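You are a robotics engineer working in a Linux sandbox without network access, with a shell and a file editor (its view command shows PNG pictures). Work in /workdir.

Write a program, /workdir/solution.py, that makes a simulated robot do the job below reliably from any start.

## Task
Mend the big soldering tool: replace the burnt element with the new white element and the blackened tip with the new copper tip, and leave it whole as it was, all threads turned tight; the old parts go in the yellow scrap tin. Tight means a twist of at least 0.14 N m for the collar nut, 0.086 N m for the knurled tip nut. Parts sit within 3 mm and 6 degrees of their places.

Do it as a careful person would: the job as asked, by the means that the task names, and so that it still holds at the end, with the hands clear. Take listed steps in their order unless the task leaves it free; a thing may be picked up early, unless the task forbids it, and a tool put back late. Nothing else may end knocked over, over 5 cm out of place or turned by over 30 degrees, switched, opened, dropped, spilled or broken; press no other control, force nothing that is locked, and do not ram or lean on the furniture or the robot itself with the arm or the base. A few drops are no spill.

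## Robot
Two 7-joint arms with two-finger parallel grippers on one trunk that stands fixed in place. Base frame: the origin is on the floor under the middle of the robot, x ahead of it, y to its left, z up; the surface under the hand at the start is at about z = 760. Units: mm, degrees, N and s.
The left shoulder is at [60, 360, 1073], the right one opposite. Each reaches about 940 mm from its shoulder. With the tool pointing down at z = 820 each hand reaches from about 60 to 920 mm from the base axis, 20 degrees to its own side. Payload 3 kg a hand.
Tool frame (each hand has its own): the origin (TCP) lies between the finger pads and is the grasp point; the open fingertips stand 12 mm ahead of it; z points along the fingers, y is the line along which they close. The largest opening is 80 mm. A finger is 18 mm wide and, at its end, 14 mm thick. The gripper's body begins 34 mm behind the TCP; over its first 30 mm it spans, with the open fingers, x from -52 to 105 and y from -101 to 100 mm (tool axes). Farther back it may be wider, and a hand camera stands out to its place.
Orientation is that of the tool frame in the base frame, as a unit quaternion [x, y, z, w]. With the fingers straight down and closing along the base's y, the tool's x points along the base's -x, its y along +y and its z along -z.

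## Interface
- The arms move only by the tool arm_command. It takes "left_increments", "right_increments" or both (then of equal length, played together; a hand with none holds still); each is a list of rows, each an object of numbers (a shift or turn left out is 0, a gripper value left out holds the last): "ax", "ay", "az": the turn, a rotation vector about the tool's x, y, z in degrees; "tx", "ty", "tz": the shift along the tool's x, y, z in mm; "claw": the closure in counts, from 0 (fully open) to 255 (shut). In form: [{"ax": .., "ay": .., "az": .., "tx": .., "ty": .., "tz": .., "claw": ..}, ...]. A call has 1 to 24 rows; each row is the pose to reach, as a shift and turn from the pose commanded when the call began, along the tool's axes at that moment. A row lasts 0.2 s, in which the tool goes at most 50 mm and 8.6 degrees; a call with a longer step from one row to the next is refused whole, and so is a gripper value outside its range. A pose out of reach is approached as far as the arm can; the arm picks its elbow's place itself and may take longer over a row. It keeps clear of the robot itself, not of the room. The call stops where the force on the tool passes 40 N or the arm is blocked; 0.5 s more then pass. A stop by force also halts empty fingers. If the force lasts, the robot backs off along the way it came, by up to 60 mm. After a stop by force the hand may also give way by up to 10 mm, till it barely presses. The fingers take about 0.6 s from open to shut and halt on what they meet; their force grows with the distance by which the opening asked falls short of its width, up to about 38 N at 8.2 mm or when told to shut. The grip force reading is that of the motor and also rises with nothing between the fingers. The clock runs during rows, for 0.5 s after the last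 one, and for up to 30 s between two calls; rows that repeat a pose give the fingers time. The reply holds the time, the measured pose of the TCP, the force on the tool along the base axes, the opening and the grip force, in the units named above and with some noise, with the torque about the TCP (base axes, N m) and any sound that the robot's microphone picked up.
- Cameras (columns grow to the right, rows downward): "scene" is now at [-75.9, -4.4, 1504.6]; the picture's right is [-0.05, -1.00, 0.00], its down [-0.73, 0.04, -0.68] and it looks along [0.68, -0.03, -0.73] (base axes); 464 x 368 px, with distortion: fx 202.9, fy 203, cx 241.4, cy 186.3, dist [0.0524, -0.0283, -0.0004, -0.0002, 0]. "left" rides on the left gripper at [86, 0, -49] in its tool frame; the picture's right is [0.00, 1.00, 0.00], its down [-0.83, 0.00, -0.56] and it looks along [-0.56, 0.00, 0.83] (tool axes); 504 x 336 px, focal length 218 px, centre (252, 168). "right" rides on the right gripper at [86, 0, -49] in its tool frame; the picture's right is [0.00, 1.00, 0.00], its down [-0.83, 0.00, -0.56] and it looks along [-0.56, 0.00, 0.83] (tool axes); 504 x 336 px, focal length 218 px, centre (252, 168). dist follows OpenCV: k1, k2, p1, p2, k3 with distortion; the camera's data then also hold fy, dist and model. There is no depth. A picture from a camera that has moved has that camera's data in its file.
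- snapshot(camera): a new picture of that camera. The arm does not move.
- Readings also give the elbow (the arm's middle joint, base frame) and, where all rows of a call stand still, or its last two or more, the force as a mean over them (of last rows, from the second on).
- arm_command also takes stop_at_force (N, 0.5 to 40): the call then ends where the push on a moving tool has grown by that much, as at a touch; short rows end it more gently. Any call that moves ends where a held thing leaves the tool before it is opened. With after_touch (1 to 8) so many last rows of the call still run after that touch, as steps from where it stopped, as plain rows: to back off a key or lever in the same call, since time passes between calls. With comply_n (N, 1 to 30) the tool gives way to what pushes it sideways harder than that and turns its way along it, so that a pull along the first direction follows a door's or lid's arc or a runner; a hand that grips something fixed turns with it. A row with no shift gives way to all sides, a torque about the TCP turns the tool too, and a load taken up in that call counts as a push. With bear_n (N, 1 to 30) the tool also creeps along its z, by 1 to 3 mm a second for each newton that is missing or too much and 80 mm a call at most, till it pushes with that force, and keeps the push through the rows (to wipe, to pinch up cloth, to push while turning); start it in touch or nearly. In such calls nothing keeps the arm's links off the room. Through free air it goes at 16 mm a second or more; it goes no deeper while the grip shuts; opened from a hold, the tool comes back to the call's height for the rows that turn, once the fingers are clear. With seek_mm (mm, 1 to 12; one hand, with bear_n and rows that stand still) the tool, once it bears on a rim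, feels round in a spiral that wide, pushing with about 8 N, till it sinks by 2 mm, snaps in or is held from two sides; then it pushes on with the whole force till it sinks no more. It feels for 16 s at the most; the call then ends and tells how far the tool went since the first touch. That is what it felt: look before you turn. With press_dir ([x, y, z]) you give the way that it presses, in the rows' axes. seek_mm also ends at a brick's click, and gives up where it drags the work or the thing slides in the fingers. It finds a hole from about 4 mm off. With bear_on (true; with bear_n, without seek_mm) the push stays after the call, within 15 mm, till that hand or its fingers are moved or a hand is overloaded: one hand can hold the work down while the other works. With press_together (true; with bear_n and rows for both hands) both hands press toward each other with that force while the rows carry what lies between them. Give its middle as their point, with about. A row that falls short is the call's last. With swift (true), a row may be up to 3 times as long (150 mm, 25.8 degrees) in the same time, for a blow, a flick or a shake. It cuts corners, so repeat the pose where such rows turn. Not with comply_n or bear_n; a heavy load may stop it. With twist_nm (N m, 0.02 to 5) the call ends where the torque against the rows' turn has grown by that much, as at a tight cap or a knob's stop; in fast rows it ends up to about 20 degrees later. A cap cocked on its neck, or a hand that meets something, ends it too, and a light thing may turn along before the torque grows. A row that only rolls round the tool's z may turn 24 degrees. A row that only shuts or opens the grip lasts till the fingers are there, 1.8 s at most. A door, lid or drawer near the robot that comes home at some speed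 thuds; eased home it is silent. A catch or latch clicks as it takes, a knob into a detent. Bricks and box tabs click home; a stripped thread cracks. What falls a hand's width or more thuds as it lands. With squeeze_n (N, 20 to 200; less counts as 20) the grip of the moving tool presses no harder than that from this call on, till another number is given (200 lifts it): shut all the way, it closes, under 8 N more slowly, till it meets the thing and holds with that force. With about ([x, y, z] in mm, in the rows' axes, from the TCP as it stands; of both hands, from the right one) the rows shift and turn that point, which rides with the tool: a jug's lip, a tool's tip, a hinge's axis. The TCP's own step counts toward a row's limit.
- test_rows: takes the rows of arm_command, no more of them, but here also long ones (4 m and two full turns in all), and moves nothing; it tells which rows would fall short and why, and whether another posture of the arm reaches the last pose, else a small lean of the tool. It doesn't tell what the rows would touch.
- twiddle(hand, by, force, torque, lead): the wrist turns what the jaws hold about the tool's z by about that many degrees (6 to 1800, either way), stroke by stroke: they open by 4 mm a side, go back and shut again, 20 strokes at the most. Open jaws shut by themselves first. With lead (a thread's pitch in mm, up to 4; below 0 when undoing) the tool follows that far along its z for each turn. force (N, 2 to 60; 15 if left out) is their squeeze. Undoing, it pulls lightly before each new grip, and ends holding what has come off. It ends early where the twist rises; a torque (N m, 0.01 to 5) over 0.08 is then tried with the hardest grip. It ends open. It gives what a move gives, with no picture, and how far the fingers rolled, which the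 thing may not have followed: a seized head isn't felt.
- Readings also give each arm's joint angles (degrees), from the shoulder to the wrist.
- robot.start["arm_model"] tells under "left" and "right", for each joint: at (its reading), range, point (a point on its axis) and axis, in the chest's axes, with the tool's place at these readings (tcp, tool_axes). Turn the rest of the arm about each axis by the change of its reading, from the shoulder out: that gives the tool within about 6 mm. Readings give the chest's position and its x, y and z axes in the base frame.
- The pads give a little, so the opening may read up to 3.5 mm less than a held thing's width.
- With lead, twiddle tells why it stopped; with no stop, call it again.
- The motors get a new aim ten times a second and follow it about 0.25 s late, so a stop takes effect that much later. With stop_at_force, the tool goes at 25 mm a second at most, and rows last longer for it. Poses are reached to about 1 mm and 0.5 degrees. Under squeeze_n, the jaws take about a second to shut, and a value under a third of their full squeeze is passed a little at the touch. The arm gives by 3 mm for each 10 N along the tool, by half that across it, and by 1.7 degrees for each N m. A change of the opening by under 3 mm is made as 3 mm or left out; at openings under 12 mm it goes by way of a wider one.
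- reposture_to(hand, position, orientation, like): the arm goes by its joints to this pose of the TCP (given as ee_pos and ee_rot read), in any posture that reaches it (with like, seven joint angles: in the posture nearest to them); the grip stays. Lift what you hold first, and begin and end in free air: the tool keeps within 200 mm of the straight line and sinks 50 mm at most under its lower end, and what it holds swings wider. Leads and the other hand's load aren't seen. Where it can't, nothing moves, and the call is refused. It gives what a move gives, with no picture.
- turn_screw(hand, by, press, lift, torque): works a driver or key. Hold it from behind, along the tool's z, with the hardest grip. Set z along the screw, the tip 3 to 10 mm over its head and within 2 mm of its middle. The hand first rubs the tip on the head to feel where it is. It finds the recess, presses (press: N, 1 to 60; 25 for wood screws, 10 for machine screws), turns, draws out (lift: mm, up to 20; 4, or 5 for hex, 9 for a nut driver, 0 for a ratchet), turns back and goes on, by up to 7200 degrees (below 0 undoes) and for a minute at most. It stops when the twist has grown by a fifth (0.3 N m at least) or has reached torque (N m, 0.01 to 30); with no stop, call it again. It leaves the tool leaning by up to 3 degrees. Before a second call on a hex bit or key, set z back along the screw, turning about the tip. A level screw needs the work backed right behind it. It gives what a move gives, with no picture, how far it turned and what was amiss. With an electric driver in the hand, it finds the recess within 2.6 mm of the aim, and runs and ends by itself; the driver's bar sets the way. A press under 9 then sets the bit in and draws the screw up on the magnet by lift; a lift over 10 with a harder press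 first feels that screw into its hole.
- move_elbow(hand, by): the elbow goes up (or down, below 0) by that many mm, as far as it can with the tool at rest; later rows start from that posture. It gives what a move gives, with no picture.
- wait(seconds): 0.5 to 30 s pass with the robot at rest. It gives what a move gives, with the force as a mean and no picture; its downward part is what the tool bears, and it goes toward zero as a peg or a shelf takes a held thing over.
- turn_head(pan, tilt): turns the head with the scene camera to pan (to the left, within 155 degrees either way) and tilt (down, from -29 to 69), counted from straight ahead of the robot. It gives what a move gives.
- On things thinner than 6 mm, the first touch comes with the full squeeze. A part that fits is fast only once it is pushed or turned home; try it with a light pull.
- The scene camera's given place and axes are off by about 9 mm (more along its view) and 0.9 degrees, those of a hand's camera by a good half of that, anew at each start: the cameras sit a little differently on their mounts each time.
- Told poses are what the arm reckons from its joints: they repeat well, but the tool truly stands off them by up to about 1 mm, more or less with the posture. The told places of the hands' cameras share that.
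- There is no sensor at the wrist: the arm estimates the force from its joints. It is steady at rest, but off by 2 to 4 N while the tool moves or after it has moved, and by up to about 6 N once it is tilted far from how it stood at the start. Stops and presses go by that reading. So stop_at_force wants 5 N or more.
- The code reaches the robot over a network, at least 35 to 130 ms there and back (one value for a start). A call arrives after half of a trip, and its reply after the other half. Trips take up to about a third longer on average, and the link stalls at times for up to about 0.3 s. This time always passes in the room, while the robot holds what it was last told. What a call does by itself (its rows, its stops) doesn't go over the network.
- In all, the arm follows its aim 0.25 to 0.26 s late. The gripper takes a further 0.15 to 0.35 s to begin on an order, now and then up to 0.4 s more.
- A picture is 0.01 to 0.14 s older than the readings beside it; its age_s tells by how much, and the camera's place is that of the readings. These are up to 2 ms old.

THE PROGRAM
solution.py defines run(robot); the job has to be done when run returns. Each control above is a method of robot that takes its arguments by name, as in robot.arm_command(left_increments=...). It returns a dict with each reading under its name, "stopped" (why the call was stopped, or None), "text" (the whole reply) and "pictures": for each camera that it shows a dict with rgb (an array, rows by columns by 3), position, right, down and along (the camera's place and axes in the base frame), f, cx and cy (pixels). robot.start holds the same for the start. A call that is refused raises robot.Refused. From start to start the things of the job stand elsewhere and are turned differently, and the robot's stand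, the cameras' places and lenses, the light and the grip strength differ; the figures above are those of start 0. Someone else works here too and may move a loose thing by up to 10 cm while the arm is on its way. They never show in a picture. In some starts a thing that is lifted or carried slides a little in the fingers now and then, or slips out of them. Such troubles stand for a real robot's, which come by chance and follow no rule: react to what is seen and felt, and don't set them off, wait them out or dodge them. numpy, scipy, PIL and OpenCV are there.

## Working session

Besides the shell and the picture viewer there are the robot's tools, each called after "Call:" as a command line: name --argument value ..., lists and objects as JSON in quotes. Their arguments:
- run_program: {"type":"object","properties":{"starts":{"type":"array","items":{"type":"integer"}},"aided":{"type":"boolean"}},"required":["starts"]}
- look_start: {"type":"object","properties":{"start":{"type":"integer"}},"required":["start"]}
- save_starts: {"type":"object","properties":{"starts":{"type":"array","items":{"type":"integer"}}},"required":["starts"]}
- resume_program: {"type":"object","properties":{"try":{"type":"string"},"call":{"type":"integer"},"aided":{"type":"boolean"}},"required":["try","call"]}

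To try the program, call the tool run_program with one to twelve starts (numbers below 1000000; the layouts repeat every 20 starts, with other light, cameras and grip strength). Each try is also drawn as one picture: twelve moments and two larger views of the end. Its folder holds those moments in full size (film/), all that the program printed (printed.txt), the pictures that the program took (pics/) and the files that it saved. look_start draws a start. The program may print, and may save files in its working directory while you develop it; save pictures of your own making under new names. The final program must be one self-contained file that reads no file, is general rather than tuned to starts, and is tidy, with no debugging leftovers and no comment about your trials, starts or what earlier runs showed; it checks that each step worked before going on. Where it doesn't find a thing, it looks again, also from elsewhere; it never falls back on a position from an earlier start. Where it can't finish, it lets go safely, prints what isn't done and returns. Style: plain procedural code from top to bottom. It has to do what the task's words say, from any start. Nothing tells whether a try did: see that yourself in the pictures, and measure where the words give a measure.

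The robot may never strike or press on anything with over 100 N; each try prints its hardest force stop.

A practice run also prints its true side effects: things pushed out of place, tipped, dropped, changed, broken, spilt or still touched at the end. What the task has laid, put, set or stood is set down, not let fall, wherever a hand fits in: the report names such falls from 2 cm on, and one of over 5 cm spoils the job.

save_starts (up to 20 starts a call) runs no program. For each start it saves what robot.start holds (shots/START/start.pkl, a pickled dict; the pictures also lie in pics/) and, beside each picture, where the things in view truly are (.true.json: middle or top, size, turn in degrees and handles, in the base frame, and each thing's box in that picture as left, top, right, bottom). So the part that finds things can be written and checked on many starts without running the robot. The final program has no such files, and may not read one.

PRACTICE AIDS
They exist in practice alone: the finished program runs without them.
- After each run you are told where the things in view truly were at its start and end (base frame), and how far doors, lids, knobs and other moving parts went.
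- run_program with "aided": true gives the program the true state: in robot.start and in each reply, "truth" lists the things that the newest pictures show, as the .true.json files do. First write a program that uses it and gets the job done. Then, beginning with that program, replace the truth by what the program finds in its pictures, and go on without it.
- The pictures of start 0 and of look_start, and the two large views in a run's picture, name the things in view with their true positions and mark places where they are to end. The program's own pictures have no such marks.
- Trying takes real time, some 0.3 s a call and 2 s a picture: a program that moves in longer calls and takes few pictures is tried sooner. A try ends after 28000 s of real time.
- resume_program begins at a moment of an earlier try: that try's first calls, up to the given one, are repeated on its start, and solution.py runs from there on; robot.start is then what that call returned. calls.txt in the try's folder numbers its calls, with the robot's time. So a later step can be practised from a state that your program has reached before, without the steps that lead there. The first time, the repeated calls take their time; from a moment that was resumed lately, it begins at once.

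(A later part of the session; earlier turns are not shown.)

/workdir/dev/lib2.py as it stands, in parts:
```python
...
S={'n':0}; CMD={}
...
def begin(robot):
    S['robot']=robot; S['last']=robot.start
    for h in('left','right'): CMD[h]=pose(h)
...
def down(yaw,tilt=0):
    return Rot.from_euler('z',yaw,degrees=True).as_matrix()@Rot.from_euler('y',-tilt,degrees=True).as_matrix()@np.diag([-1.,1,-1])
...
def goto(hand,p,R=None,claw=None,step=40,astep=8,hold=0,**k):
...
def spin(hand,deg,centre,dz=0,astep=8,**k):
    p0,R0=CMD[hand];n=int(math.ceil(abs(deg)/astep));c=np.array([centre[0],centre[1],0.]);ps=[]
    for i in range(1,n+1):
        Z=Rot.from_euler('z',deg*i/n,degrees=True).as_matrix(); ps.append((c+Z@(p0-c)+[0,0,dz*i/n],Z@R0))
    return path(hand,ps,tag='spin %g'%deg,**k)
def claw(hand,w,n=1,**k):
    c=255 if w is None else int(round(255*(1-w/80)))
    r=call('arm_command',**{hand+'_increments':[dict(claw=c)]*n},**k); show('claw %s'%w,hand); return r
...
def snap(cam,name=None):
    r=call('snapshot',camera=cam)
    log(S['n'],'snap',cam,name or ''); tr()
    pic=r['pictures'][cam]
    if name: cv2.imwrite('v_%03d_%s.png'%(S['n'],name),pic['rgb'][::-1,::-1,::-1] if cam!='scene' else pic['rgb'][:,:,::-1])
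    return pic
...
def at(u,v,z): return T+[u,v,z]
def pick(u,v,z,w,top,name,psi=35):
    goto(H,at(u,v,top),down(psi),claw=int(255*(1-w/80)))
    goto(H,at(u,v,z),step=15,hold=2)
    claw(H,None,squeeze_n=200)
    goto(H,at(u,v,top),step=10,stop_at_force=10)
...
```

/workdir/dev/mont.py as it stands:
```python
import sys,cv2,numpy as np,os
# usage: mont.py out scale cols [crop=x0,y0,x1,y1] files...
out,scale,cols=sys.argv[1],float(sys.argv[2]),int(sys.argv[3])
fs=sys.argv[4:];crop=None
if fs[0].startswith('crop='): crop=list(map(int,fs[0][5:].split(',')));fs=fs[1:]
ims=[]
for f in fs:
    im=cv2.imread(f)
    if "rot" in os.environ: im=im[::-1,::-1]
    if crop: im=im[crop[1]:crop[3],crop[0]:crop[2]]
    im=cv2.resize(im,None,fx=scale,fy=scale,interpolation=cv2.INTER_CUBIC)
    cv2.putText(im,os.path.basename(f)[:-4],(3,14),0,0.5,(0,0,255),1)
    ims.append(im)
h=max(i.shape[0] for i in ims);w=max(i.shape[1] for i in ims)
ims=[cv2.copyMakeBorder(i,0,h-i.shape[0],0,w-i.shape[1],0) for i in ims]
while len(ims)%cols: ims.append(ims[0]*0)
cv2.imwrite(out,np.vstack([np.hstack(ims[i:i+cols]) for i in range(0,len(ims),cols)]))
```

```bash
cd /workdir; cat dev/lib2.py > solution.py; cat >> solution.py <<'EOF'

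def run(robot):
    begin(robot);S['watch']=['collar','tip','barrel']
    claw(H,60)
    p,R=CMD[H]
    goto(H,p-R[:,2]*60+[0,0,30])
    goto(H,at(-20,-40,1030),down(0))
    goto(H,at(30,140,1030),down(35))
    snap('right','rack')
    pick(30,140,794,30,880,'tip')
    snap('right','tipheld')
    goto(H,at(30,140,1000))
    goto(H,at(0,0,1000))
    goto(H,at(0,0,980),step=10)
    snap('right','tipabove')
    goto(H,at(0,0,952),step=1.5,stop_at_force=6)
    snap('right','tipin')
    claw(H,24)
    goto(H,at(0,0,1030))
    snap('right','tipdone')
    goto(H,at(-24,-110,1030))
    pick(-24,-110,776,30,880,'sleeve')
    snap('right','sleeveheld')
    goto(H,at(-24,-110,1010))
    goto(H,at(0,0,1010))
    snap('right','sleeveabove')
    goto(H,at(0,0,953),step=2.5,stop_at_force=6)
    claw(H,26)
    goto(H,at(0,0,1030))
    snap('right','sleevedone')
    goto(H,at(-60,-131,1030))
    pick(-60,-131,780.6,40,880,'nut')
    snap('right','nutheld')
    goto(H,at(-60,-131,1012))
    goto(H,at(0,0,1012))
    goto(H,at(0,0,1012),down(150))
    goto(H,at(0,0,958),step=2.5,stop_at_force=6)
    goto(H,at(0,0,950),step=1,stop_at_force=6)
    snap('right','nuton')
EOF
```

```text
(no output)
```

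Call:
resume_program --try "016_start2" --call 311 --aided true

```text
start 2: the program ran to its end; ended at 661 s after 44 calls; force stops 0; side effects: bi nut is still touched; picture: runs/017_start2/film.png
truly, at the start (base frame, mm): steel barrel middle [450.0, -50.0, 907.0], turned -90.0 degrees; vented heat shield middle [450.0, -50.0, 894.0], turned -90.0 degrees; copper tip middle [480.0, 90.0, 790.0], turned 90.0 degrees; white element middle [480.0, 50.0, 793.0], turned 90.0 degrees; collar nut middle [450.0, -50.0, 867.0], turned -90.0 degrees; knurled tip nut middle [450.0, -50.0, 936.0], turned -90.0 degrees; scrap top [409.0, 143.0, 764.0], turned -96.0 degrees; dispenser cold tap lever middle [651.0, 225.0, 1021.0], turned to -0.0 degrees (shut 0.0, open 25.0); dispenser hot tap lever middle [651.0, 335.0, 1021.0], turned to -0.0 degrees (shut 0.0, open 25.0); white water dispenser middle [768.0, 280.0, 1056.0], turned 90.0 degrees; soldering tool leaflet middle [654.0, -77.0, 888.0], turned -90.0 degrees; yellow scrap tin middle [409.0, 143.0, 771.0], turned -96.0 degrees
truly, at the end (base frame, mm): steel barrel middle [451.0, -50.0, 907.0], turned 31.0 degrees; vented heat shield middle [451.0, -50.0, 894.0], turned 31.0 degrees; copper tip middle [452.0, -51.0, 951.0], turned 91.0 degrees; tip sleeve middle [452.0, -51.0, 949.0], turned 86.0 degrees; collar nut middle [450.0, -50.0, 867.0], turned -24.0 degrees; knurled tip nut middle [452.0, -50.0, 940.0], turned 57.0 degrees; burnt element middle [424.0, 160.0, 770.0], turned -33.0 degrees; blackened tip middle [405.0, 163.0, 769.0], turned -170.0 degrees; scrap top [409.0, 143.0, 764.0], turned -96.0 degrees; soldering tool leaflet middle [654.0, -77.0, 888.0], turned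 -90.0 degrees; yellow scrap tin middle [409.0, 143.0, 771.0], turned -96.0 degrees; dispenser hot tap lever middle [651.0, 335.0, 1021.0], turned to -0.0 degrees (shut 0.0, open 25.0); dispenser cold tap lever middle [651.0, 225.0, 1021.0], turned to -0.0 degrees (shut 0.0, open 25.0); white water dispenser middle [768.0, 280.0, 1056.0], turned 90.0 degrees
truly, parts that move: dispenser cold tap lever turns from 0 (shut) to 25 (open) degrees: -0 at the start, -0 to -0 on the way, -0 at the end; dispenser hot tap lever turns from 0 (shut) to 25 (open) degrees: -0 at the start, -0 to -0 on the way, -0 at the end
```

```bash
cd /workdir; cat runs/017_start2/log.txt | cut -c1-220; cd runs/017_start2; python3 ../../dev/mont.py ../../pics/m.png 1 4 v_*.png
```

```text
1 claw 60 p 449,-44.6,877.1 e 1.2,-0.1,0.1 er 0.1,0,0.2 F 0,1.1,1.3 M -0.24,-0.05,0.04 w 60.3 g 0.0
      T copper_tip:480,90,761-819/90/0 tip_sleeve:426,-160,760-778/86/0 collar_nut:450,-50,851-883/-24/0 knurled_tip_nut:390,-181,760-777/-57/0 blackened_tip:405,163,758-781/-170/96
2 goto p 434.4,-4.5,950.2 e 0.7,-0.3,1 er 0.2,0,0.4 F 0.5,0.6,0.8 M -0.24,-0.03,-0.14 w 60.3 g 0.3
3 goto p 430.4,-90.5,1029.9 e 0.4,-0.5,-0.1 er 0.2,-0.1,0.3 F -0.4,1.1,0 M -0.14,-0.15,0.08 w 60.3 g 0.1
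4 goto p 479.9,89.9,1031.4 e -0.1,-0.1,1.4 er 0.2,0.2,0.3 F 0,-0.7,0 M 0,-0.18,-0.01 w 60.3 g 0.1
5 snap right rack
6 goto p 480.5,89.8,880.4 e 0.5,-0.2,0.4 er -0,-0,0.2 F 0.3,-0.3,1.1 M -0.05,0.02,0.06 w 30.2 g 0.2
7 goto p 480.4,89.9,794.6 e 0.4,-0.1,0.6 er -0.1,-0,0.3 F 0,-0.2,0.7 M -0.03,-0.08,-0.01 w 30.2 g 0.1
8 claw None p 480.4,90,794.7 e 0.4,0,0.7 er -0.1,-0,0.3 F -0.1,0,0.6 M -0.04,-0.08,0 w 8.4 g 24.1
9 goto p 480,89.9,880.2 e 0,-0.1,0.2 er -0,-0,0.2 F 0.1,-0.3,-0.5 M -0.02,-0.09,-0.01 w 8.4 g 24.2
      T copper_tip:480,90,847-905/90/0
10 snap right tipheld
11 goto p 479.8,89.6,1000.3 e -0.2,-0.4,0.3 er -0.1,-0,0.3 F 0.1,0.7,-1.2 M -0.02,-0.14,0.14 w 8.4 g 23.9
      T copper_tip:479,89,967-1025/90/0
12 goto p 450.4,-50,1000 e 0.4,0,0 er -0.1,-0,0.3 F 0.3,1.1,-0.3 M -0.19,-0.1,0.02 w 8.4 g 23.8
      T copper_tip:450,-50,966-1024/90/0
13 goto p 450.6,-50.3,980.3 e 0.6,-0.3,0.3 er -0,-0,0.3 F 0.5,1,0.7 M -0.29,-0.11,0.07 w 8.4 g 24.3
      T copper_tip:450,-51,947-1005/90/0
14 snap right tipabove
15 goto p 450.4,-50.2,955.4 e 0.4,-0.2,0 er -0.1,-0,0.3 F 1.1,0.9,2.2 M -0.17,-0.05,0.14 w 8.4 g 24.0
     | stopped in row 19 (right hand): the force on the tool changed by as much as was asked; the commanded pose now lies on the row's line, as far along as the tool got
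      T steel_barrel:450,-50,876-938/32/0 copper_tip:450,-50,922-980/90/0
16 snap right tipin
17 claw 24 p 450.4,-50.2,955.4 e 0.4,-0.2,0 er -0.1,-0,0.3 F 0.9,0.8,1.9 M -0.17,-0.04,0.14 w 24.4 g 0.0
18 goto p 451.1,-50.7,1030.2 e 1.1,-0.7,0.2 er -0.1,-0.1,0.3 F 0.3,0.9,0.4 M -0.1,-0.15,0 w 24.4 g 0.0
19 snap right tipdone
20 goto p 426.6,-160.3,1029.8 e 0.6,-0.3,-0.2 er 0.1,-0.1,0.3 F 0.2,0.3,0.1 M -0.14,-0.06,0.09 w 24.4 g 0.0
21 goto p 427.1,-159.8,880.3 e 1.1,0.2,0.3 er -0,-0,0.3 F -0.7,0.2,1.3 M 0.01,-0.06,0.08 w 30.4 g 0.0
22 goto p 427.5,-160.2,775.6 e 1.5,-0.2,-0.4 er 0.2,-0.2,0.3 F 0.7,0.4,0.9 M -0.08,-0.03,-0.01 w 30.4 g 0.2
23 claw None p 427.5,-160.2,775.6 e 1.5,-0.2,-0.4 er 0.2,-0.2,0.3 F 0.6,0.3,0.8 M -0.06,-0.03,-0.03 w 11.1 g 24.0
      T tip_sleeve:426,-161,760-778/87/0
24 goto p 427.3,-160.5,879.4 e 1.3,-0.5,-0.6 er 0,-0.1,0.3 F -0.8,-0.5,0.1 M 0.04,-0.19,0.09 w 11.1 g 24.4
      T tip_sleeve:426,-161,864-882/87/0
25 snap right sleeveheld
26 goto p 427.3,-160.4,1010.3 e 1.3,-0.4,0.3 er 0.1,-0.1,0.3 F 0,0.7,-0.9 M -0.06,-0.11,0.16 w 11.1 g 23.6
      T tip_sleeve:426,-161,995-1013/87/0
27 goto p 451.1,-50.5,1010.9 e 1.1,-0.5,0.9 er 0.2,-0.2,0.3 F -1.3,-0.7,-0.2 M 0.02,0,-0.1 w 11.1 g 24.3
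      T tip_sleeve:450,-51,995-1013/87/0
28 snap right sleeveabove
29 goto p 451.1,-50.3,955.3 e 1.1,-0.3,0 er 0.2,-0.2,0.3 F -0.4,0.1,1.5 M -0.01,-0.26,0.08 w 11.1 g 23.6
     | stopped in row 23 (right hand): the force on the tool changed by as much as was asked; the commanded pose now lies on the row's line, as far along as the tool got
      T tip_sleeve:450,-51,940-958/87/0
30 claw 26 p 451.1,-50.3,955.3 e 1.1,-0.3,0 er 0.2,-0.2,0.3 F -0.3,0,1.4 M -0.02,-0.25,0.07 w 26.1 g 0.1
31 goto p 451.4,-51,1029.5 e 1.4,-1,-0.5 er 0.1,-0.1,0.3 F 0.4,0.3,0 M -0.01,-0.04,-0.01 w 26.1 g 0.0
32 snap right sleevedone
33 goto p 391.7,-181.7,1030.2 e 1.7,-0.7,0.2 er 0.3,-0.3,0.3 F -0.2,1.1,0.5 M -0.15,0,0.07 w 26.1 g 0.1
34 goto p 391.6,-180.8,880.5 e 1.6,0.2,0.5 er 0.1,-0.1,0.3 F -0.5,0.2,0.2 M -0.11,-0.14,0.19 w 40.1 g 0.1
35 goto p 391.6,-181.9,780.2 e 1.6,-0.9,-0.4 er -0,0.1,0.3 F -0.1,0.5,0.9 M -0.21,-0.14,0.08 w 40.1 g 0.1
36 claw None p 391.6,-182,780.3 e 1.6,-1,-0.3 er -0,0.1,0.3 F -0.3,0.1,1 M -0.18,-0.13,0.07 w 20.2 g 24.4
37 goto p 391.6,-181.9,879.8 e 1.6,-0.9,-0.2 er -0,0.1,0.3 F 0.5,0.3,-0.8 M -0.1,-0.08,0.14 w 20.2 g 24.0
38 snap right nutheld
39 goto p 391.1,-181.8,1011.7 e 1.1,-0.8,-0.3 er 0.1,0.1,0.3 F 0.2,-0.3,-1.3 M 0.05,-0.08,-0.01 w 20.2 g 24.3
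      T knurled_tip_nut:391,-182,991-1009/-58/1
40 goto p 450.8,-50.3,1012.2 e 0.8,-0.3,0.2 er 0.1,0,0.3 F -0.2,-0.5,0.3 M -0.02,-0.24,0 w 20.2 g 23.4
      T knurled_tip_nut:450,-51,992-1009/-58/1
41 goto p 450.8,-50.4,1011.9 e 0.8,-0.4,-0.1 er -0,-0.1,-0 F -0.7,0.9,0.6 M -0.09,-0.31,0.06 w 20.2 g 24.1
      T knurled_tip_nut:451,-51,991-1009/57/1
42 goto p 450.8,-50.2,958.1 e 0.8,-0.2,0.1 er -0,-0.1,0.1 F -0.2,0.5,1.3 M 0,-0.19,0.16 w 20.2 g 24.2
      T copper_tip:451,-50,922-980/90/0 knurled_tip_nut:451,-51,938-955/57/1
43 goto p 451.3,-50.3,952.2 e 1.3,-0.3,2.2 er -0.2,-0.2,0.1 F -1.2,1.2,5.4 M -0.25,-0.02,0.06 w 20.2 g 23.7
     | heard: pop
      T copper_tip:452,-51,922-980/91/1 knurled_tip_nut:452,-50,932-949/57/1
44 snap right nuton
```

View /workdir/pics/m.png

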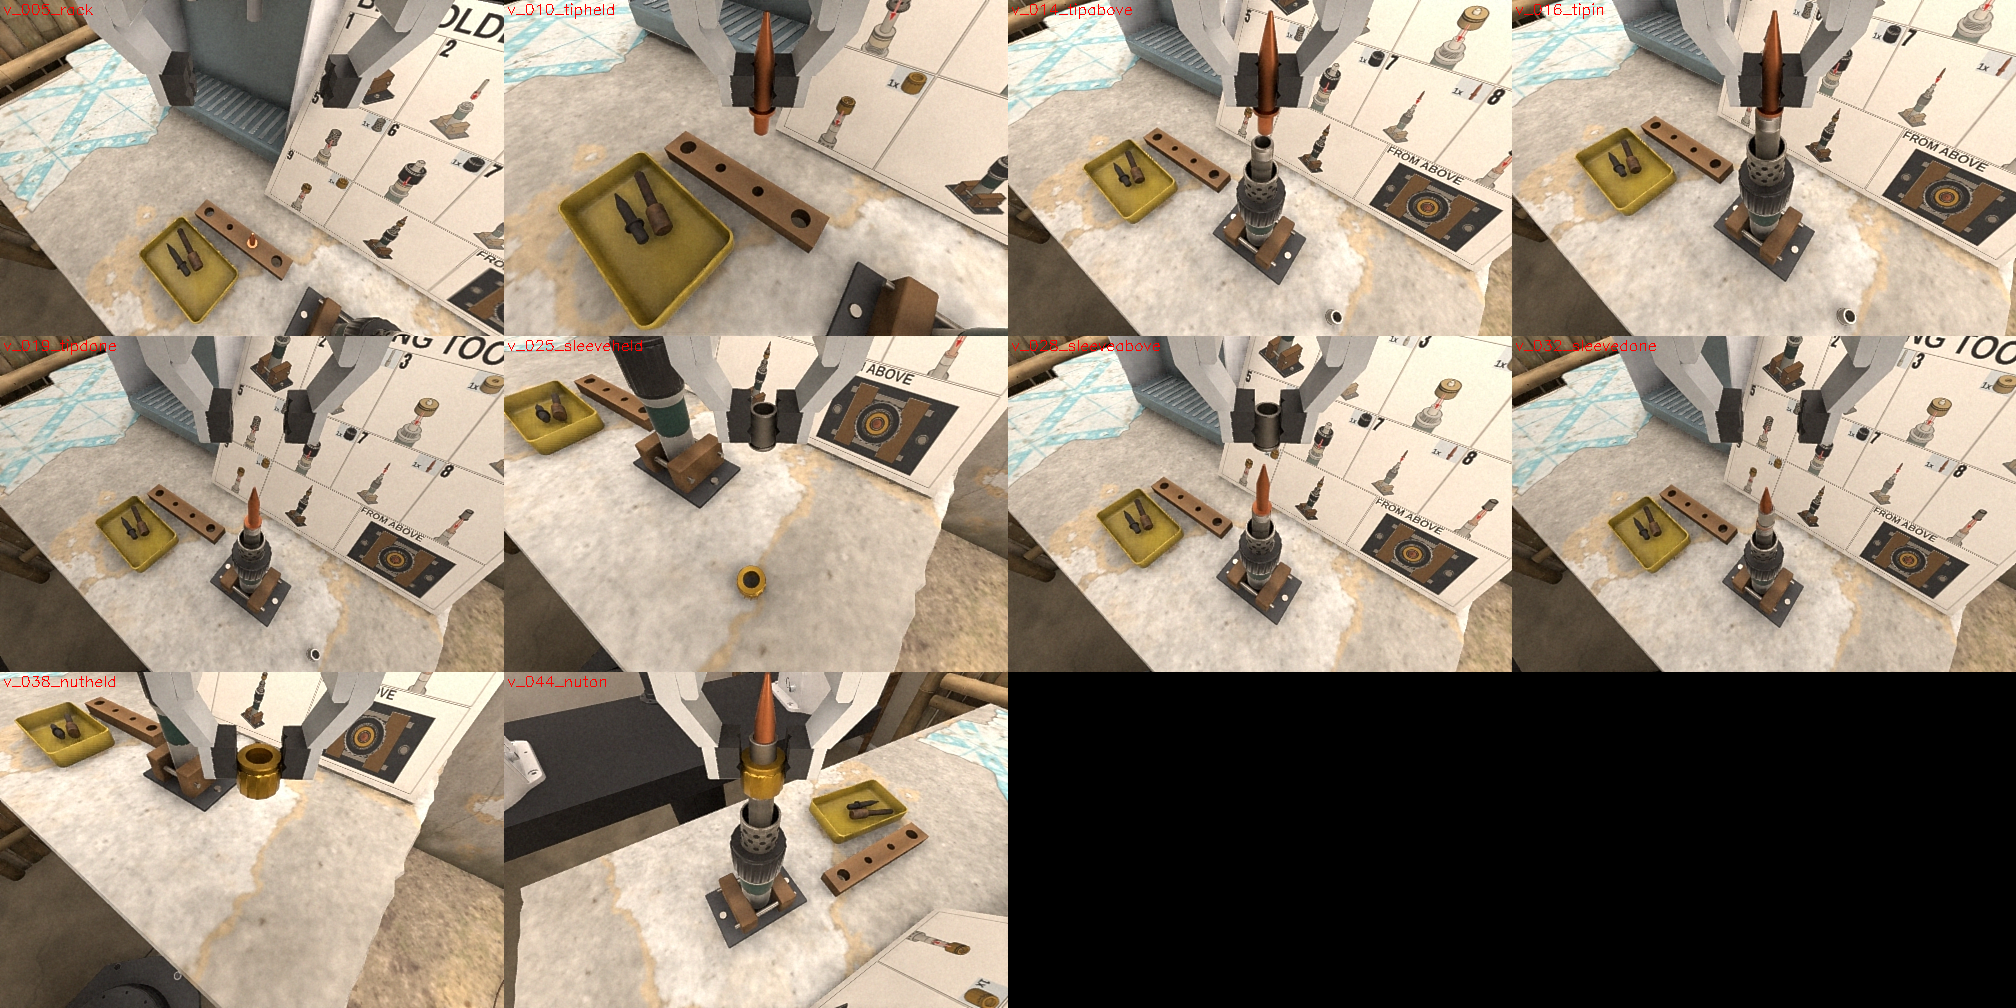

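```bash
cd /workdir; tail -1 runs/017_start2/calls.txt; cat dev/lib2.py > solution.py; cat >> solution.py <<'EOF'

def run(robot):
    begin(robot);S['watch']=['collar','knurled','barrel']
    claw(H,32)
    z=952.5
    for i in range(11):
        goto(H,at(0,0,max(z,949)),down(150))
        claw(H,None)
        r=spin(H,-180,T,astep=20,bear_n=8 if i<7 else 12)
        z=CMD[H][0][2]
        claw(H,32)
        snap('right')
        spin(H,180,T,astep=20)
EOF
```

```text
355 660.8 s snapshot
```

Call:
resume_program --try "017_start2" --call 355 --aided true

```text
start 2: the program ran to its end; ended at 751 s after 67 calls; force stops 1, the hardest at 53 N; side effects: bi tip is still touched; picture: runs/018_start2/film.png
truly, at the start (base frame, mm): steel barrel middle [450.0, -50.0, 907.0], turned -90.0 degrees; vented heat shield middle [450.0, -50.0, 894.0], turned -90.0 degrees; copper tip middle [480.0, 90.0, 790.0], turned 90.0 degrees; white element middle [480.0, 50.0, 793.0], turned 90.0 degrees; collar nut middle [450.0, -50.0, 867.0], turned -90.0 degrees; knurled tip nut middle [450.0, -50.0, 936.0], turned -90.0 degrees; scrap top [409.0, 143.0, 764.0], turned -96.0 degrees; dispenser cold tap lever middle [651.0, 225.0, 1021.0], turned to -0.0 degrees (shut 0.0, open 25.0); dispenser hot tap lever middle [651.0, 335.0, 1021.0], turned to -0.0 degrees (shut 0.0, open 25.0); white water dispenser middle [768.0, 280.0, 1056.0], turned 90.0 degrees; soldering tool leaflet middle [654.0, -77.0, 888.0], turned -90.0 degrees; yellow scrap tin middle [409.0, 143.0, 771.0], turned -96.0 degrees
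truly, at the end (base frame, mm): steel barrel middle [449.0, -50.0, 907.0], turned 54.0 degrees; vented heat shield middle [450.0, -50.0, 894.0], turned 63.0 degrees; copper tip middle [450.0, -50.0, 951.0], turned 104.0 degrees; tip sleeve middle [450.0, -51.0, 949.0], turned -27.0 degrees; collar nut middle [450.0, -50.0, 867.0], turned -24.0 degrees; knurled tip nut middle [393.0, -183.0, 768.0], turned -48.0 degrees; burnt element middle [424.0, 160.0, 770.0], turned -33.0 degrees; blackened tip middle [405.0, 163.0, 769.0], turned -170.0 degrees; scrap top [409.0, 143.0, 764.0], turned -96.0 degrees; soldering tool leaflet middle [654.0, -77.0, 888.0], turned -90.0 degrees; yellow scrap tin middle [409.0, 143.0, 771.0], turned -96.0 degrees; dispenser hot tap lever middle [651.0, 335.0, 1021.0], turned to -0.0 degrees (shut 0.0, open 25.0); dispenser cold tap lever middle [651.0, 225.0, 1021.0], turned to -0.0 degrees (shut 0.0, open 25.0); white water dispenser middle [768.0, 280.0, 1056.0], turned 90.0 degrees
truly, parts that move: dispenser cold tap lever turns from 0 (shut) to 25 (open) degrees: -0 at the start, -0 to -0 on the way, -0 at the end; dispenser hot tap lever turns from 0 (shut) to 25 (open) degrees: -0 at the start, -0 to -0 on the way, -0 at the end
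```

```bash
cd /workdir; cat runs/018_start2/log.txt | cut -c1-200 | grep -v "goto\|spin 180"
```

```text
1 claw 32 p 452.8,-71.7,938.3 e 0,-1.5,0 er -0.1,-0.1,-0.1 F 3.1,-4.8,2.1 M -0.13,0.05,-0.05 w 31.4 g 0.0
      T steel_barrel:449,-48,876-939/31/2 collar_nut:450,-50,851-883/-24/0 knurled_tip_nut:393,-183,760-777/-48/0
      T steel_barrel:450,-49,876-938/31/0
3 claw None p 449,-49.2,952.6 e -1,0.8,0.1 er -0.2,0.1,-0.1 F 1.1,0.9,-0.7 M -0.08,0.03,0.01 w 12.0 g 24.1
4 spin -180 p 449.9,-49.1,952 e 0,0,0 er 0,0,0 F -1,-1.3,7.6 M -0.12,0.05,0.09 w 12.0 g 24.1
      T steel_barrel:449,-49,876-938/28/0
5 claw 32 p 449.9,-49,952 e 0,0.1,0 er -0.1,0.1,-0.1 F -0.8,0.4,-0.1 M -0.16,-0.19,-0.03 w 32.0 g 0.2
      T steel_barrel:449,-50,876-938/28/0
6 snap right 
9 claw None p 449,-49.8,948.8 e -1,0.2,-3.2 er 0,-0,0.3 F 0.1,-0.2,1 M -0.07,-0.05,0.18 w 12.7 g 23.4
10 spin -180 p 449.5,-50,948.4 e 0,0,0 er 0,0,0 F -2.3,-1.7,8 M -0.02,-0.21,-0.1 w 12.7 g 24.0
      T steel_barrel:449,-50,876-938/-141/0
11 claw 32 p 449.5,-49.8,948.4 e 0,0.2,0 er 0,0,0 F -0.8,0,0 M -0.05,-0.24,-0.11 w 31.6 g 0.1
12 snap right 
15 claw None p 449.4,-49.9,945.6 e -0.6,0.1,-3.4 er -0.4,0.3,-0.1 F 0.5,0.1,-0.3 M -0.18,-0.09,-0.04 w 13.0 g 24.2
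16 spin -180 p 450,-49.9,945.8 e 0,0,0 er 0,0,0 F 0.2,-0.6,6.9 M -0.2,-0.16,0.07 w 13.0 g 24.0
      T steel_barrel:450,-50,876-938/42/0
17 claw 32 p 449.9,-50,945.8 e -0.1,-0.1,0 er -0.1,0.3,0.1 F 0.3,0.4,0.2 M -0.21,-0.18,0.07 w 32.0 g 0.0
      T steel_barrel:450,-50,876-938/38/0
18 snap right 
      T steel_barrel:450,-50,876-938/39/0
21 claw None p 449.1,-50.3,945.7 e -0.9,-0.3,-3.3 er -0.3,-0.2,-0 F 1.3,-0.7,1.4 M -0.03,-0.04,0 w 12.7 g 23.7
      T steel_barrel:450,-51,876-938/39/0
22 spin -180 p 449.7,-50.5,945.6 e 0,0,0 er 0,0,0 F -1.4,0.6,7.8 M -0.13,-0.2,0.06 w 12.7 g 23.9
      T steel_barrel:449,-50,876-938/-140/0
23 claw 32 p 449.6,-50.7,945.6 e -0.1,-0.2,0 er -0.1,0,-0 F -0.4,1.4,0.2 M -0.15,-0.13,0.07 w 31.7 g 0.2
24 snap right 
27 claw None p 449.7,-49.8,945.9 e -0.3,0.2,-3.1 er 0.1,0.1,0.2 F 0.4,1,1.8 M -0.12,0.06,-0.04 w 12.7 g 23.9
      T steel_barrel:450,-50,876-938/-142/0
28 spin -180 p 450.8,-49.9,945.5 e 0,0,0 er 0,0,0 F -0.5,-0.3,8.8 M -0.08,-0.18,0.02 w 12.7 g 23.9
      T steel_barrel:451,-50,876-938/40/0
29 claw 32 p 450.9,-49.9,945.5 e 0.1,0,0 er 0.1,-0,0 F -0.5,0.5,1.7 M -0.02,-0.13,0.01 w 31.6 g 0.1
30 snap right 
33 claw None p 448.6,-50.1,946.6 e -1.4,-0.1,-2.4 er -0.2,0.4,0.2 F -0.3,-0.5,-0.2 M -0.05,-0.19,0.01 w 12.8 g 24.4
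      T steel_barrel:451,-50,876-938/39/1
34 spin -180 p 450,-50.6,946.2 e 0,0,0 er 0,0,0 F 0.9,-0.9,8 M -0.19,-0.04,0.14 w 12.8 g 24.2
      T steel_barrel:449,-50,876-938/-139/0
35 claw 32 p 450,-50.8,946.2 e 0,-0.2,0 er 0,0.1,-0.1 F -0.3,0.5,0.2 M -0.17,-0.19,0.1 w 31.7 g 0.1
      T steel_barrel:449,-50,876-938/-140/0
36 snap right 
39 claw None p 448.9,-49.6,945.6 e -1.1,0.4,-3.4 er -0.4,0.3,-0 F 0.5,0,1.5 M 0.06,0.05,0.09 w 12.9 g 23.9
40 spin -180 p 449.5,-49.6,945.5 e 0,0,0 er 0,0,0 F 0.7,-2,8 M -0.06,-0.19,0.04 w 12.9 g 23.8
      T steel_barrel:449,-49,876-938/41/0
41 claw 32 p 449.5,-49.6,945.6 e 0,0,0.1 er -0,0,-0.1 F 0.4,-0.1,0.7 M 0.02,-0.14,0.04 w 31.9 g 0.1
      T steel_barrel:449,-50,876-938/38/0
42 snap right 
45 claw None p 449,-49.8,946.4 e -1,0.2,-2.6 er -0.4,-0.1,0.1 F 0.3,0.4,0.6 M -0.01,-0.16,0 w 12.8 g 23.8
46 spin -180 p 450.4,-49.5,945.7 e 0,0,0 er 0,0,0 F 0.3,0.2,13 M -0.06,-0.1,0.14 w 13.0 g 24.6
      T steel_barrel:451,-50,876-938/-136/0
47 claw 32 p 450.6,-49.6,945.8 e 0.2,-0.1,0.1 er 0,0.1,-0.1 F 0.2,-0.2,1.4 M 0.1,-0.18,0.2 w 31.9 g 0.0
48 snap right 
51 claw None p 449.8,-49.5,945.9 e -0.2,0.5,-3.1 er 0.1,0.3,-0 F 0.5,1.3,4 M -0.12,-0.18,-0.02 w 12.7 g 23.8
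      T steel_barrel:450,-50,876-938/-136/0
52 spin -180 p 450.4,-50.1,945.6 e 0,0,0 er 0,0,0 F -0.4,0.4,13.4 M -0.13,-0.18,0.13 w 12.8 g 24.4
      T steel_barrel:450,-50,876-938/45/0
53 claw 32 p 450.4,-50.3,945.6 e 0,-0.2,0 er 0,0.1,-0.1 F 0.3,0.5,0.2 M -0.04,-0.01,0.03 w 31.8 g 0.0
      T steel_barrel:449,-50,876-938/45/0
54 snap right 
      T steel_barrel:450,-50,876-938/46/0
57 claw None p 448.9,-50.3,945.8 e -1.1,-0.3,-3.2 er 0.3,0.1,0.1 F 1.2,1.2,3.4 M -0.11,-0.1,0.03 w 13.0 g 24.6
      T steel_barrel:449,-50,876-938/46/1
58 spin -180 p 449.9,-50.6,945.5 e 0,0,0 er 0,0,0 F 0.7,0.7,10.5 M -0.19,-0.19,0.02 w 13.0 g 23.9
      T steel_barrel:450,-50,876-938/-131/0
59 claw 32 p 449.9,-50.6,945.5 e 0,0,0 er -0,-0.1,-0.3 F -0.1,0.7,-0.2 M -0.12,-0.07,-0.02 w 32.0 g 0.1
60 snap right 
      T steel_barrel:450,-50,876-938/-129/0
      T steel_barrel:450,-50,876-938/-129/1
63 claw None p 449.5,-49.5,945.9 e -0.5,0.5,-3.1 er -0.3,0.3,0.1 F 0.3,0.1,3.5 M -0.02,-0.02,0.09 w 13.1 g 23.9
      T steel_barrel:450,-50,876-938/-130/0
64 spin -180 p 449.8,-50.1,945.8 e 0,0,0 er 0,0,0 F -0.6,0.9,10.9 M 0.18,-0.13,-0.02 w 13.2 g 24.6
      T steel_barrel:449,-50,876-938/54/0
65 claw 32 p 449.7,-50.1,945.8 e -0.1,0,0 er -0,-0,0.1 F -0.4,0.8,0.4 M 0.02,-0.11,-0.11 w 32.2 g 0.1
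66 snap right 
```

View /workdir/runs/018_start2/film.png

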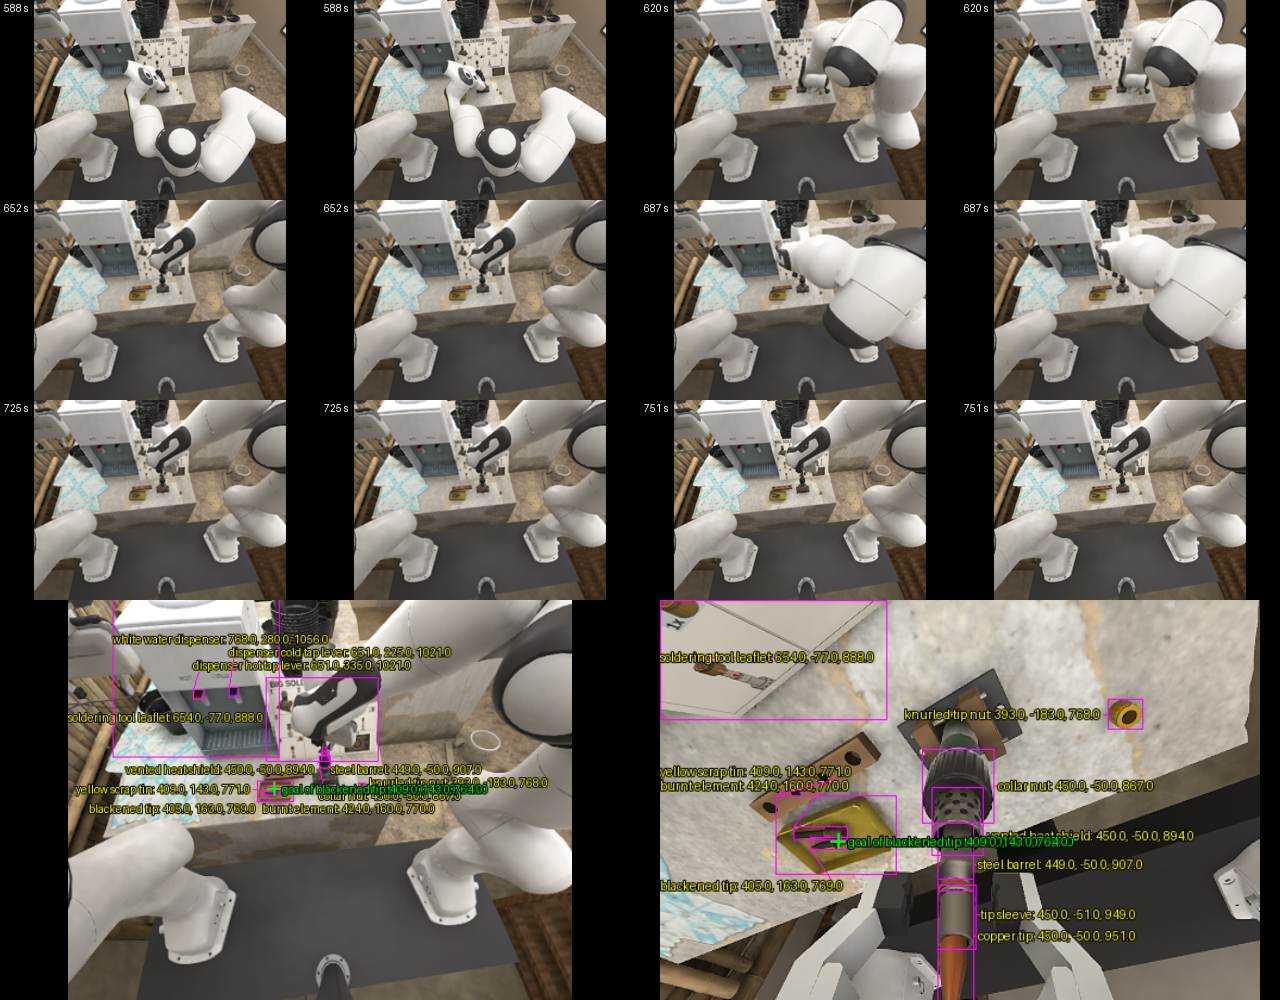

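```bash
cd /workdir; ls runs/018_start2 runs/018_start2/pics | head -60; sed -n '305,360p' runs/018_start2/calls.txt | paste - - - -; echo; sed -n '305,360p' runs/017_start2/calls.txt | paste - - - -
```

```text
runs/018_start2:
calls.txt
film
film.png
log.txt
pics
printed.txt
solution.py

runs/018_start2/pics:
418_right.json
418_right.png
424_right.json
424_right.png
430_right.json
430_right.png
436_right.json
436_right.png
443_right.json
443_right.png
449_right.json
449_right.png
455_right.json
455_right.png
461_right.json
461_right.png
467_right.json
467_right.png
474_right.json
474_right.png
480_right.json
480_right.png
486_right.json
486_right.png
305 575.2 s arm_command	306 578.6 s arm_command	307 579.8 s arm_command	308 583.1 s arm_command
309 584.8 s arm_command	310 588.3 s arm_command	311 588.4 s snapshot	312 590.3 s arm_command
313 591.4 s arm_command	314 594.2 s arm_command	315 595.8 s arm_command	316 595.8 s snapshot
317 597.2 s arm_command	318 599.3 s arm_command	319 600.5 s arm_command	320 604.5 s arm_command
321 604.5 s snapshot	322 605.7 s arm_command	323 607.1 s arm_command	324 608.1 s arm_command
325 608.1 s snapshot	326 612.6 s arm_command	327 612.7 s snapshot	328 613.9 s arm_command
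329 614.8 s arm_command	330 614.9 s snapshot	331 616.0 s arm_command	332 617.4 s arm_command
333 619.8 s arm_command	334 621.0 s arm_command	335 625.7 s arm_command	336 625.7 s snapshot
337 627.3 s arm_command	338 628.5 s arm_command	339 628.5 s snapshot	340 634.0 s arm_command
341 635.1 s arm_command	342 636.1 s arm_command	343 636.1 s snapshot	344 637.5 s arm_command
345 638.9 s arm_command	346 641.3 s arm_command	347 642.5 s arm_command	348 643.8 s arm_command
349 643.9 s snapshot	350 645.8 s arm_command	351 647.9 s arm_command	352 651.4 s arm_command
353 652.5 s arm_command	354 653.9 s arm_command	355 653.9 s snapshot	356 655.3 s arm_command
357 656.0 s arm_command	358 657.2 s arm_command	359 659.9 s arm_command	360 661.5 s arm_command

305 575.2 s arm_command	306 578.6 s arm_command	307 579.8 s arm_command	308 583.1 s arm_command
309 584.8 s arm_command	310 588.3 s arm_command	311 588.4 s snapshot	312 590.3 s arm_command
313 591.4 s arm_command	314 594.2 s arm_command	315 595.8 s arm_command	316 595.8 s snapshot
317 597.2 s arm_command	318 599.3 s arm_command	319 600.5 s arm_command	320 604.5 s arm_command
321 604.5 s snapshot	322 605.7 s arm_command	323 607.1 s arm_command	324 608.1 s arm_command
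325 608.1 s snapshot	326 612.6 s arm_command	327 612.7 s snapshot	328 613.9 s arm_command
329 614.8 s arm_command	330 614.9 s snapshot	331 616.0 s arm_command	332 617.4 s arm_command
333 619.8 s arm_command	334 621.0 s arm_command	335 625.7 s arm_command	336 625.7 s snapshot
337 627.3 s arm_command	338 628.5 s arm_command	339 628.5 s snapshot	340 634.0 s arm_command
341 635.1 s arm_command	342 636.1 s arm_command	343 636.1 s snapshot	344 637.5 s arm_command
345 638.9 s arm_command	346 641.3 s arm_command	347 642.5 s arm_command	348 647.0 s arm_command
349 647.0 s snapshot	350 648.4 s arm_command	351 649.9 s arm_command	352 653.6 s arm_command
353 658.5 s arm_command	354 660.7 s arm_command	355 660.8 s snapshot	
```

```bash
cd /workdir
python3 - <<'EOF'
import pickle,numpy as np,json
np.set_printoptions(precision=2,suppress=True,linewidth=200)
d=pickle.load(open('shots/2/start.pkl','rb'))
print(d.keys())
m=d['arm_model']['right']
for k in m: print(k,np.array(m[k]) if not isinstance(m[k],str) else m[k])
for s in range(20):
    d=pickle.load(open(f'shots/{s}/start.pkl','rb'))
    t=json.load(open(f'shots/{s}/pics/000_scene.true.json'))['things']
    t={x['name']:x for x in t}
    g=lambda n:(t[n]['centre'][:2],t[n]['yaw']) if n in t else None
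    print(s,g('collar nut'),g('white element'),g('yellow scrap tin'),d['right_ee_pos'],d['left_ee_pos'],d['head pan, tilt'])
EOF
```

```text
dict_keys(['stopped', 'text', 't', 'left_ee_pos', 'left_ee_rot', 'left_ft_force', 'left_moment', 'left_gripper_width', 'left_finger_force', 'left_joint angles', 'left_elbow', 'right_ee_pos', 'right_ee_rot', 'right_ft_force', 'right_moment', 'right_gripper_width', 'right_finger_force', 'right_joint angles', 'right_elbow', 'chest position', 'chest axes', 'head pan, tilt', 'pictures', 'arm_model'])
at [  4.95  -3.66   3.19 113.66   0.2   69.99   8.07]
range [[-164.  164.]
 [ -99.   99.]
 [-164.  164.]
 [   6.  174.]
 [-164.  164.]
 [ -33.  179.]
 [-209.  119.]]
point [[  60.  -360.     0. ]
 [  60.  -360.     0. ]
 [  39.9 -361.7  315.4]
 [ 121.4 -350.1  320.6]
 [ 506.6 -295.2  266.7]
 [ 506.6 -295.2  266.7]
 [ 593.7 -282.9  159.7]]
axis [[ 0.    0.    1.  ]
 [-0.09  1.    0.  ]
 [-0.06 -0.01  1.  ]
 [-0.14  0.99 -0.  ]
 [ 0.93  0.13 -0.34]
 [-0.14  0.99 -0.  ]
 [ 0.   -0.   -1.  ]]
slides [False False False False False False False]
tcp [ 593.7 -282.9   59.7]
tool_axes [[-1.  0.  0.]
 [ 0.  1. -0.]
 [ 0. -0. -1.]]
0 ([566.0, -141.0], -135.0) ([658.0, -92.0], 45.0) None [538.0, -431.3, 1171.7] [664.9, 173.9, 1144.7] [-2.9, 47.2]
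1 ([495.0, -71.0], -135.0) ([587.0, -21.0], 45.0) None [507.3, -296.1, 1219.6] [509.0, 213.9, 1222.3] [-5.0, 49.2]
2 ([450.0, -50.0], -90.0) ([480.0, 50.0], 90.0) ([409.0, 143.0], -96.0) [593.8, -282.7, 1132.7] [486.3, 259.5, 1168.2] [-7.3, 60.1]
3 ([636.0, -141.0], -135.0) ([728.0, -92.0], 45.0) ([701.0, 20.0], -135.0) [454.7, -328.4, 1156.8] [618.8, 149.6, 1148.7] [0.5, 43.8]
4 ([601.0, -106.0], -135.0) ([693.0, -57.0], 45.0) ([660.0, 35.0], 151.0) [454.9, -301.7, 1180.2] [668.8, 178.2, 1164.8] [-6.6, 45.3]
5 ([530.0, -35.0], -135.0) ([622.0, 14.0], 45.0) None [634.8, -232.5, 1139.0] [537.4, 244.8, 1163.0] [0.5, 42.1]
6 ([495.0, -71.0], -135.0) ([587.0, -21.0], 45.0) None [512.2, -325.1, 1121.9] [593.7, 247.8, 1178.9] [19.0, 40.9]
7 ([566.0, -142.0], -135.0) ([658.0, -92.0], 45.0) ([631.0, 20.0], -135.0) [451.0, -306.4, 1118.9] [655.9, 178.1, 1139.3] [-1.9, 44.2]
8 ([450.0, -150.0], -90.0) ([480.0, -50.0], 90.0) ([421.0, 60.0], 89.0) [535.7, -370.8, 1192.4] [469.3, 124.3, 1201.2] [2.0, 51.6]
9 ([495.0, -71.0], -135.0) ([587.0, -21.0], 45.0) ([560.0, 90.0], -135.0) [542.2, -258.3, 1174.2] [576.7, 193.9, 1113.8] [5.0, 47.9]
10 ([530.0, -35.0], -135.0) ([622.0, 14.0], 45.0) ([565.0, 93.0], 176.0) [564.8, -196.4, 1213.7] [497.3, 152.3, 1146.0] [0.3, 47.0]
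11 ([530.0, -177.0], -135.0) ([622.0, -127.0], 45.0) None [509.8, -431.8, 1140.8] [334.6, 28.3, 1164.7] [-5.1, 46.9]
12 ([450.0, -50.0], -90.0) ([480.0, 50.0], 90.0) None [540.2, -221.6, 1131.5] [536.2, 200.9, 1190.2] [2.0, 58.8]
13 ([566.0, -71.0], -135.0) ([658.0, -21.0], 45.0) None [635.9, -276.7, 1168.3] [590.6, 171.7, 1208.9] [5.9, 45.2]
14 ([566.0, -71.0], -135.0) ([658.0, -21.0], 45.0) None [510.0, -305.1, 1183.7] [567.2, 248.1, 1196.8] [3.3, 44.8]
15 ([566.0, -71.0], -135.0) ([658.0, -21.0], 45.0) ([631.0, 91.0], -135.0) [475.1, -225.6, 1133.0] [550.3, 149.2, 1116.9] [-1.1, 44.6]
16 ([566.0, -71.0], -135.0) ([658.0, -21.0], 45.0) ([631.0, 90.0], -135.0) [468.6, -251.0, 1187.8] [544.9, 169.2, 1188.9] [4.2, 45.1]
17 ([566.0, -71.0], -135.0) ([658.0, -21.0], 45.0) None [539.6, -204.8, 1175.5] [576.0, 204.6, 1218.4] [0.2, 44.3]
18 ([566.0, -71.0], -135.0) ([658.0, -21.0], 45.0) None [569.7, -241.9, 1208.8] [522.4, 192.3, 1204.3] [-3.7, 44.9]
19 ([566.0, -71.0], -135.0) ([658.0, -21.0], 45.0) ([631.0, 91.0], -135.0) [581.6, -315.7, 1170.8] [561.4, 196.7, 1196.4] [-12.4, 38.3]
```

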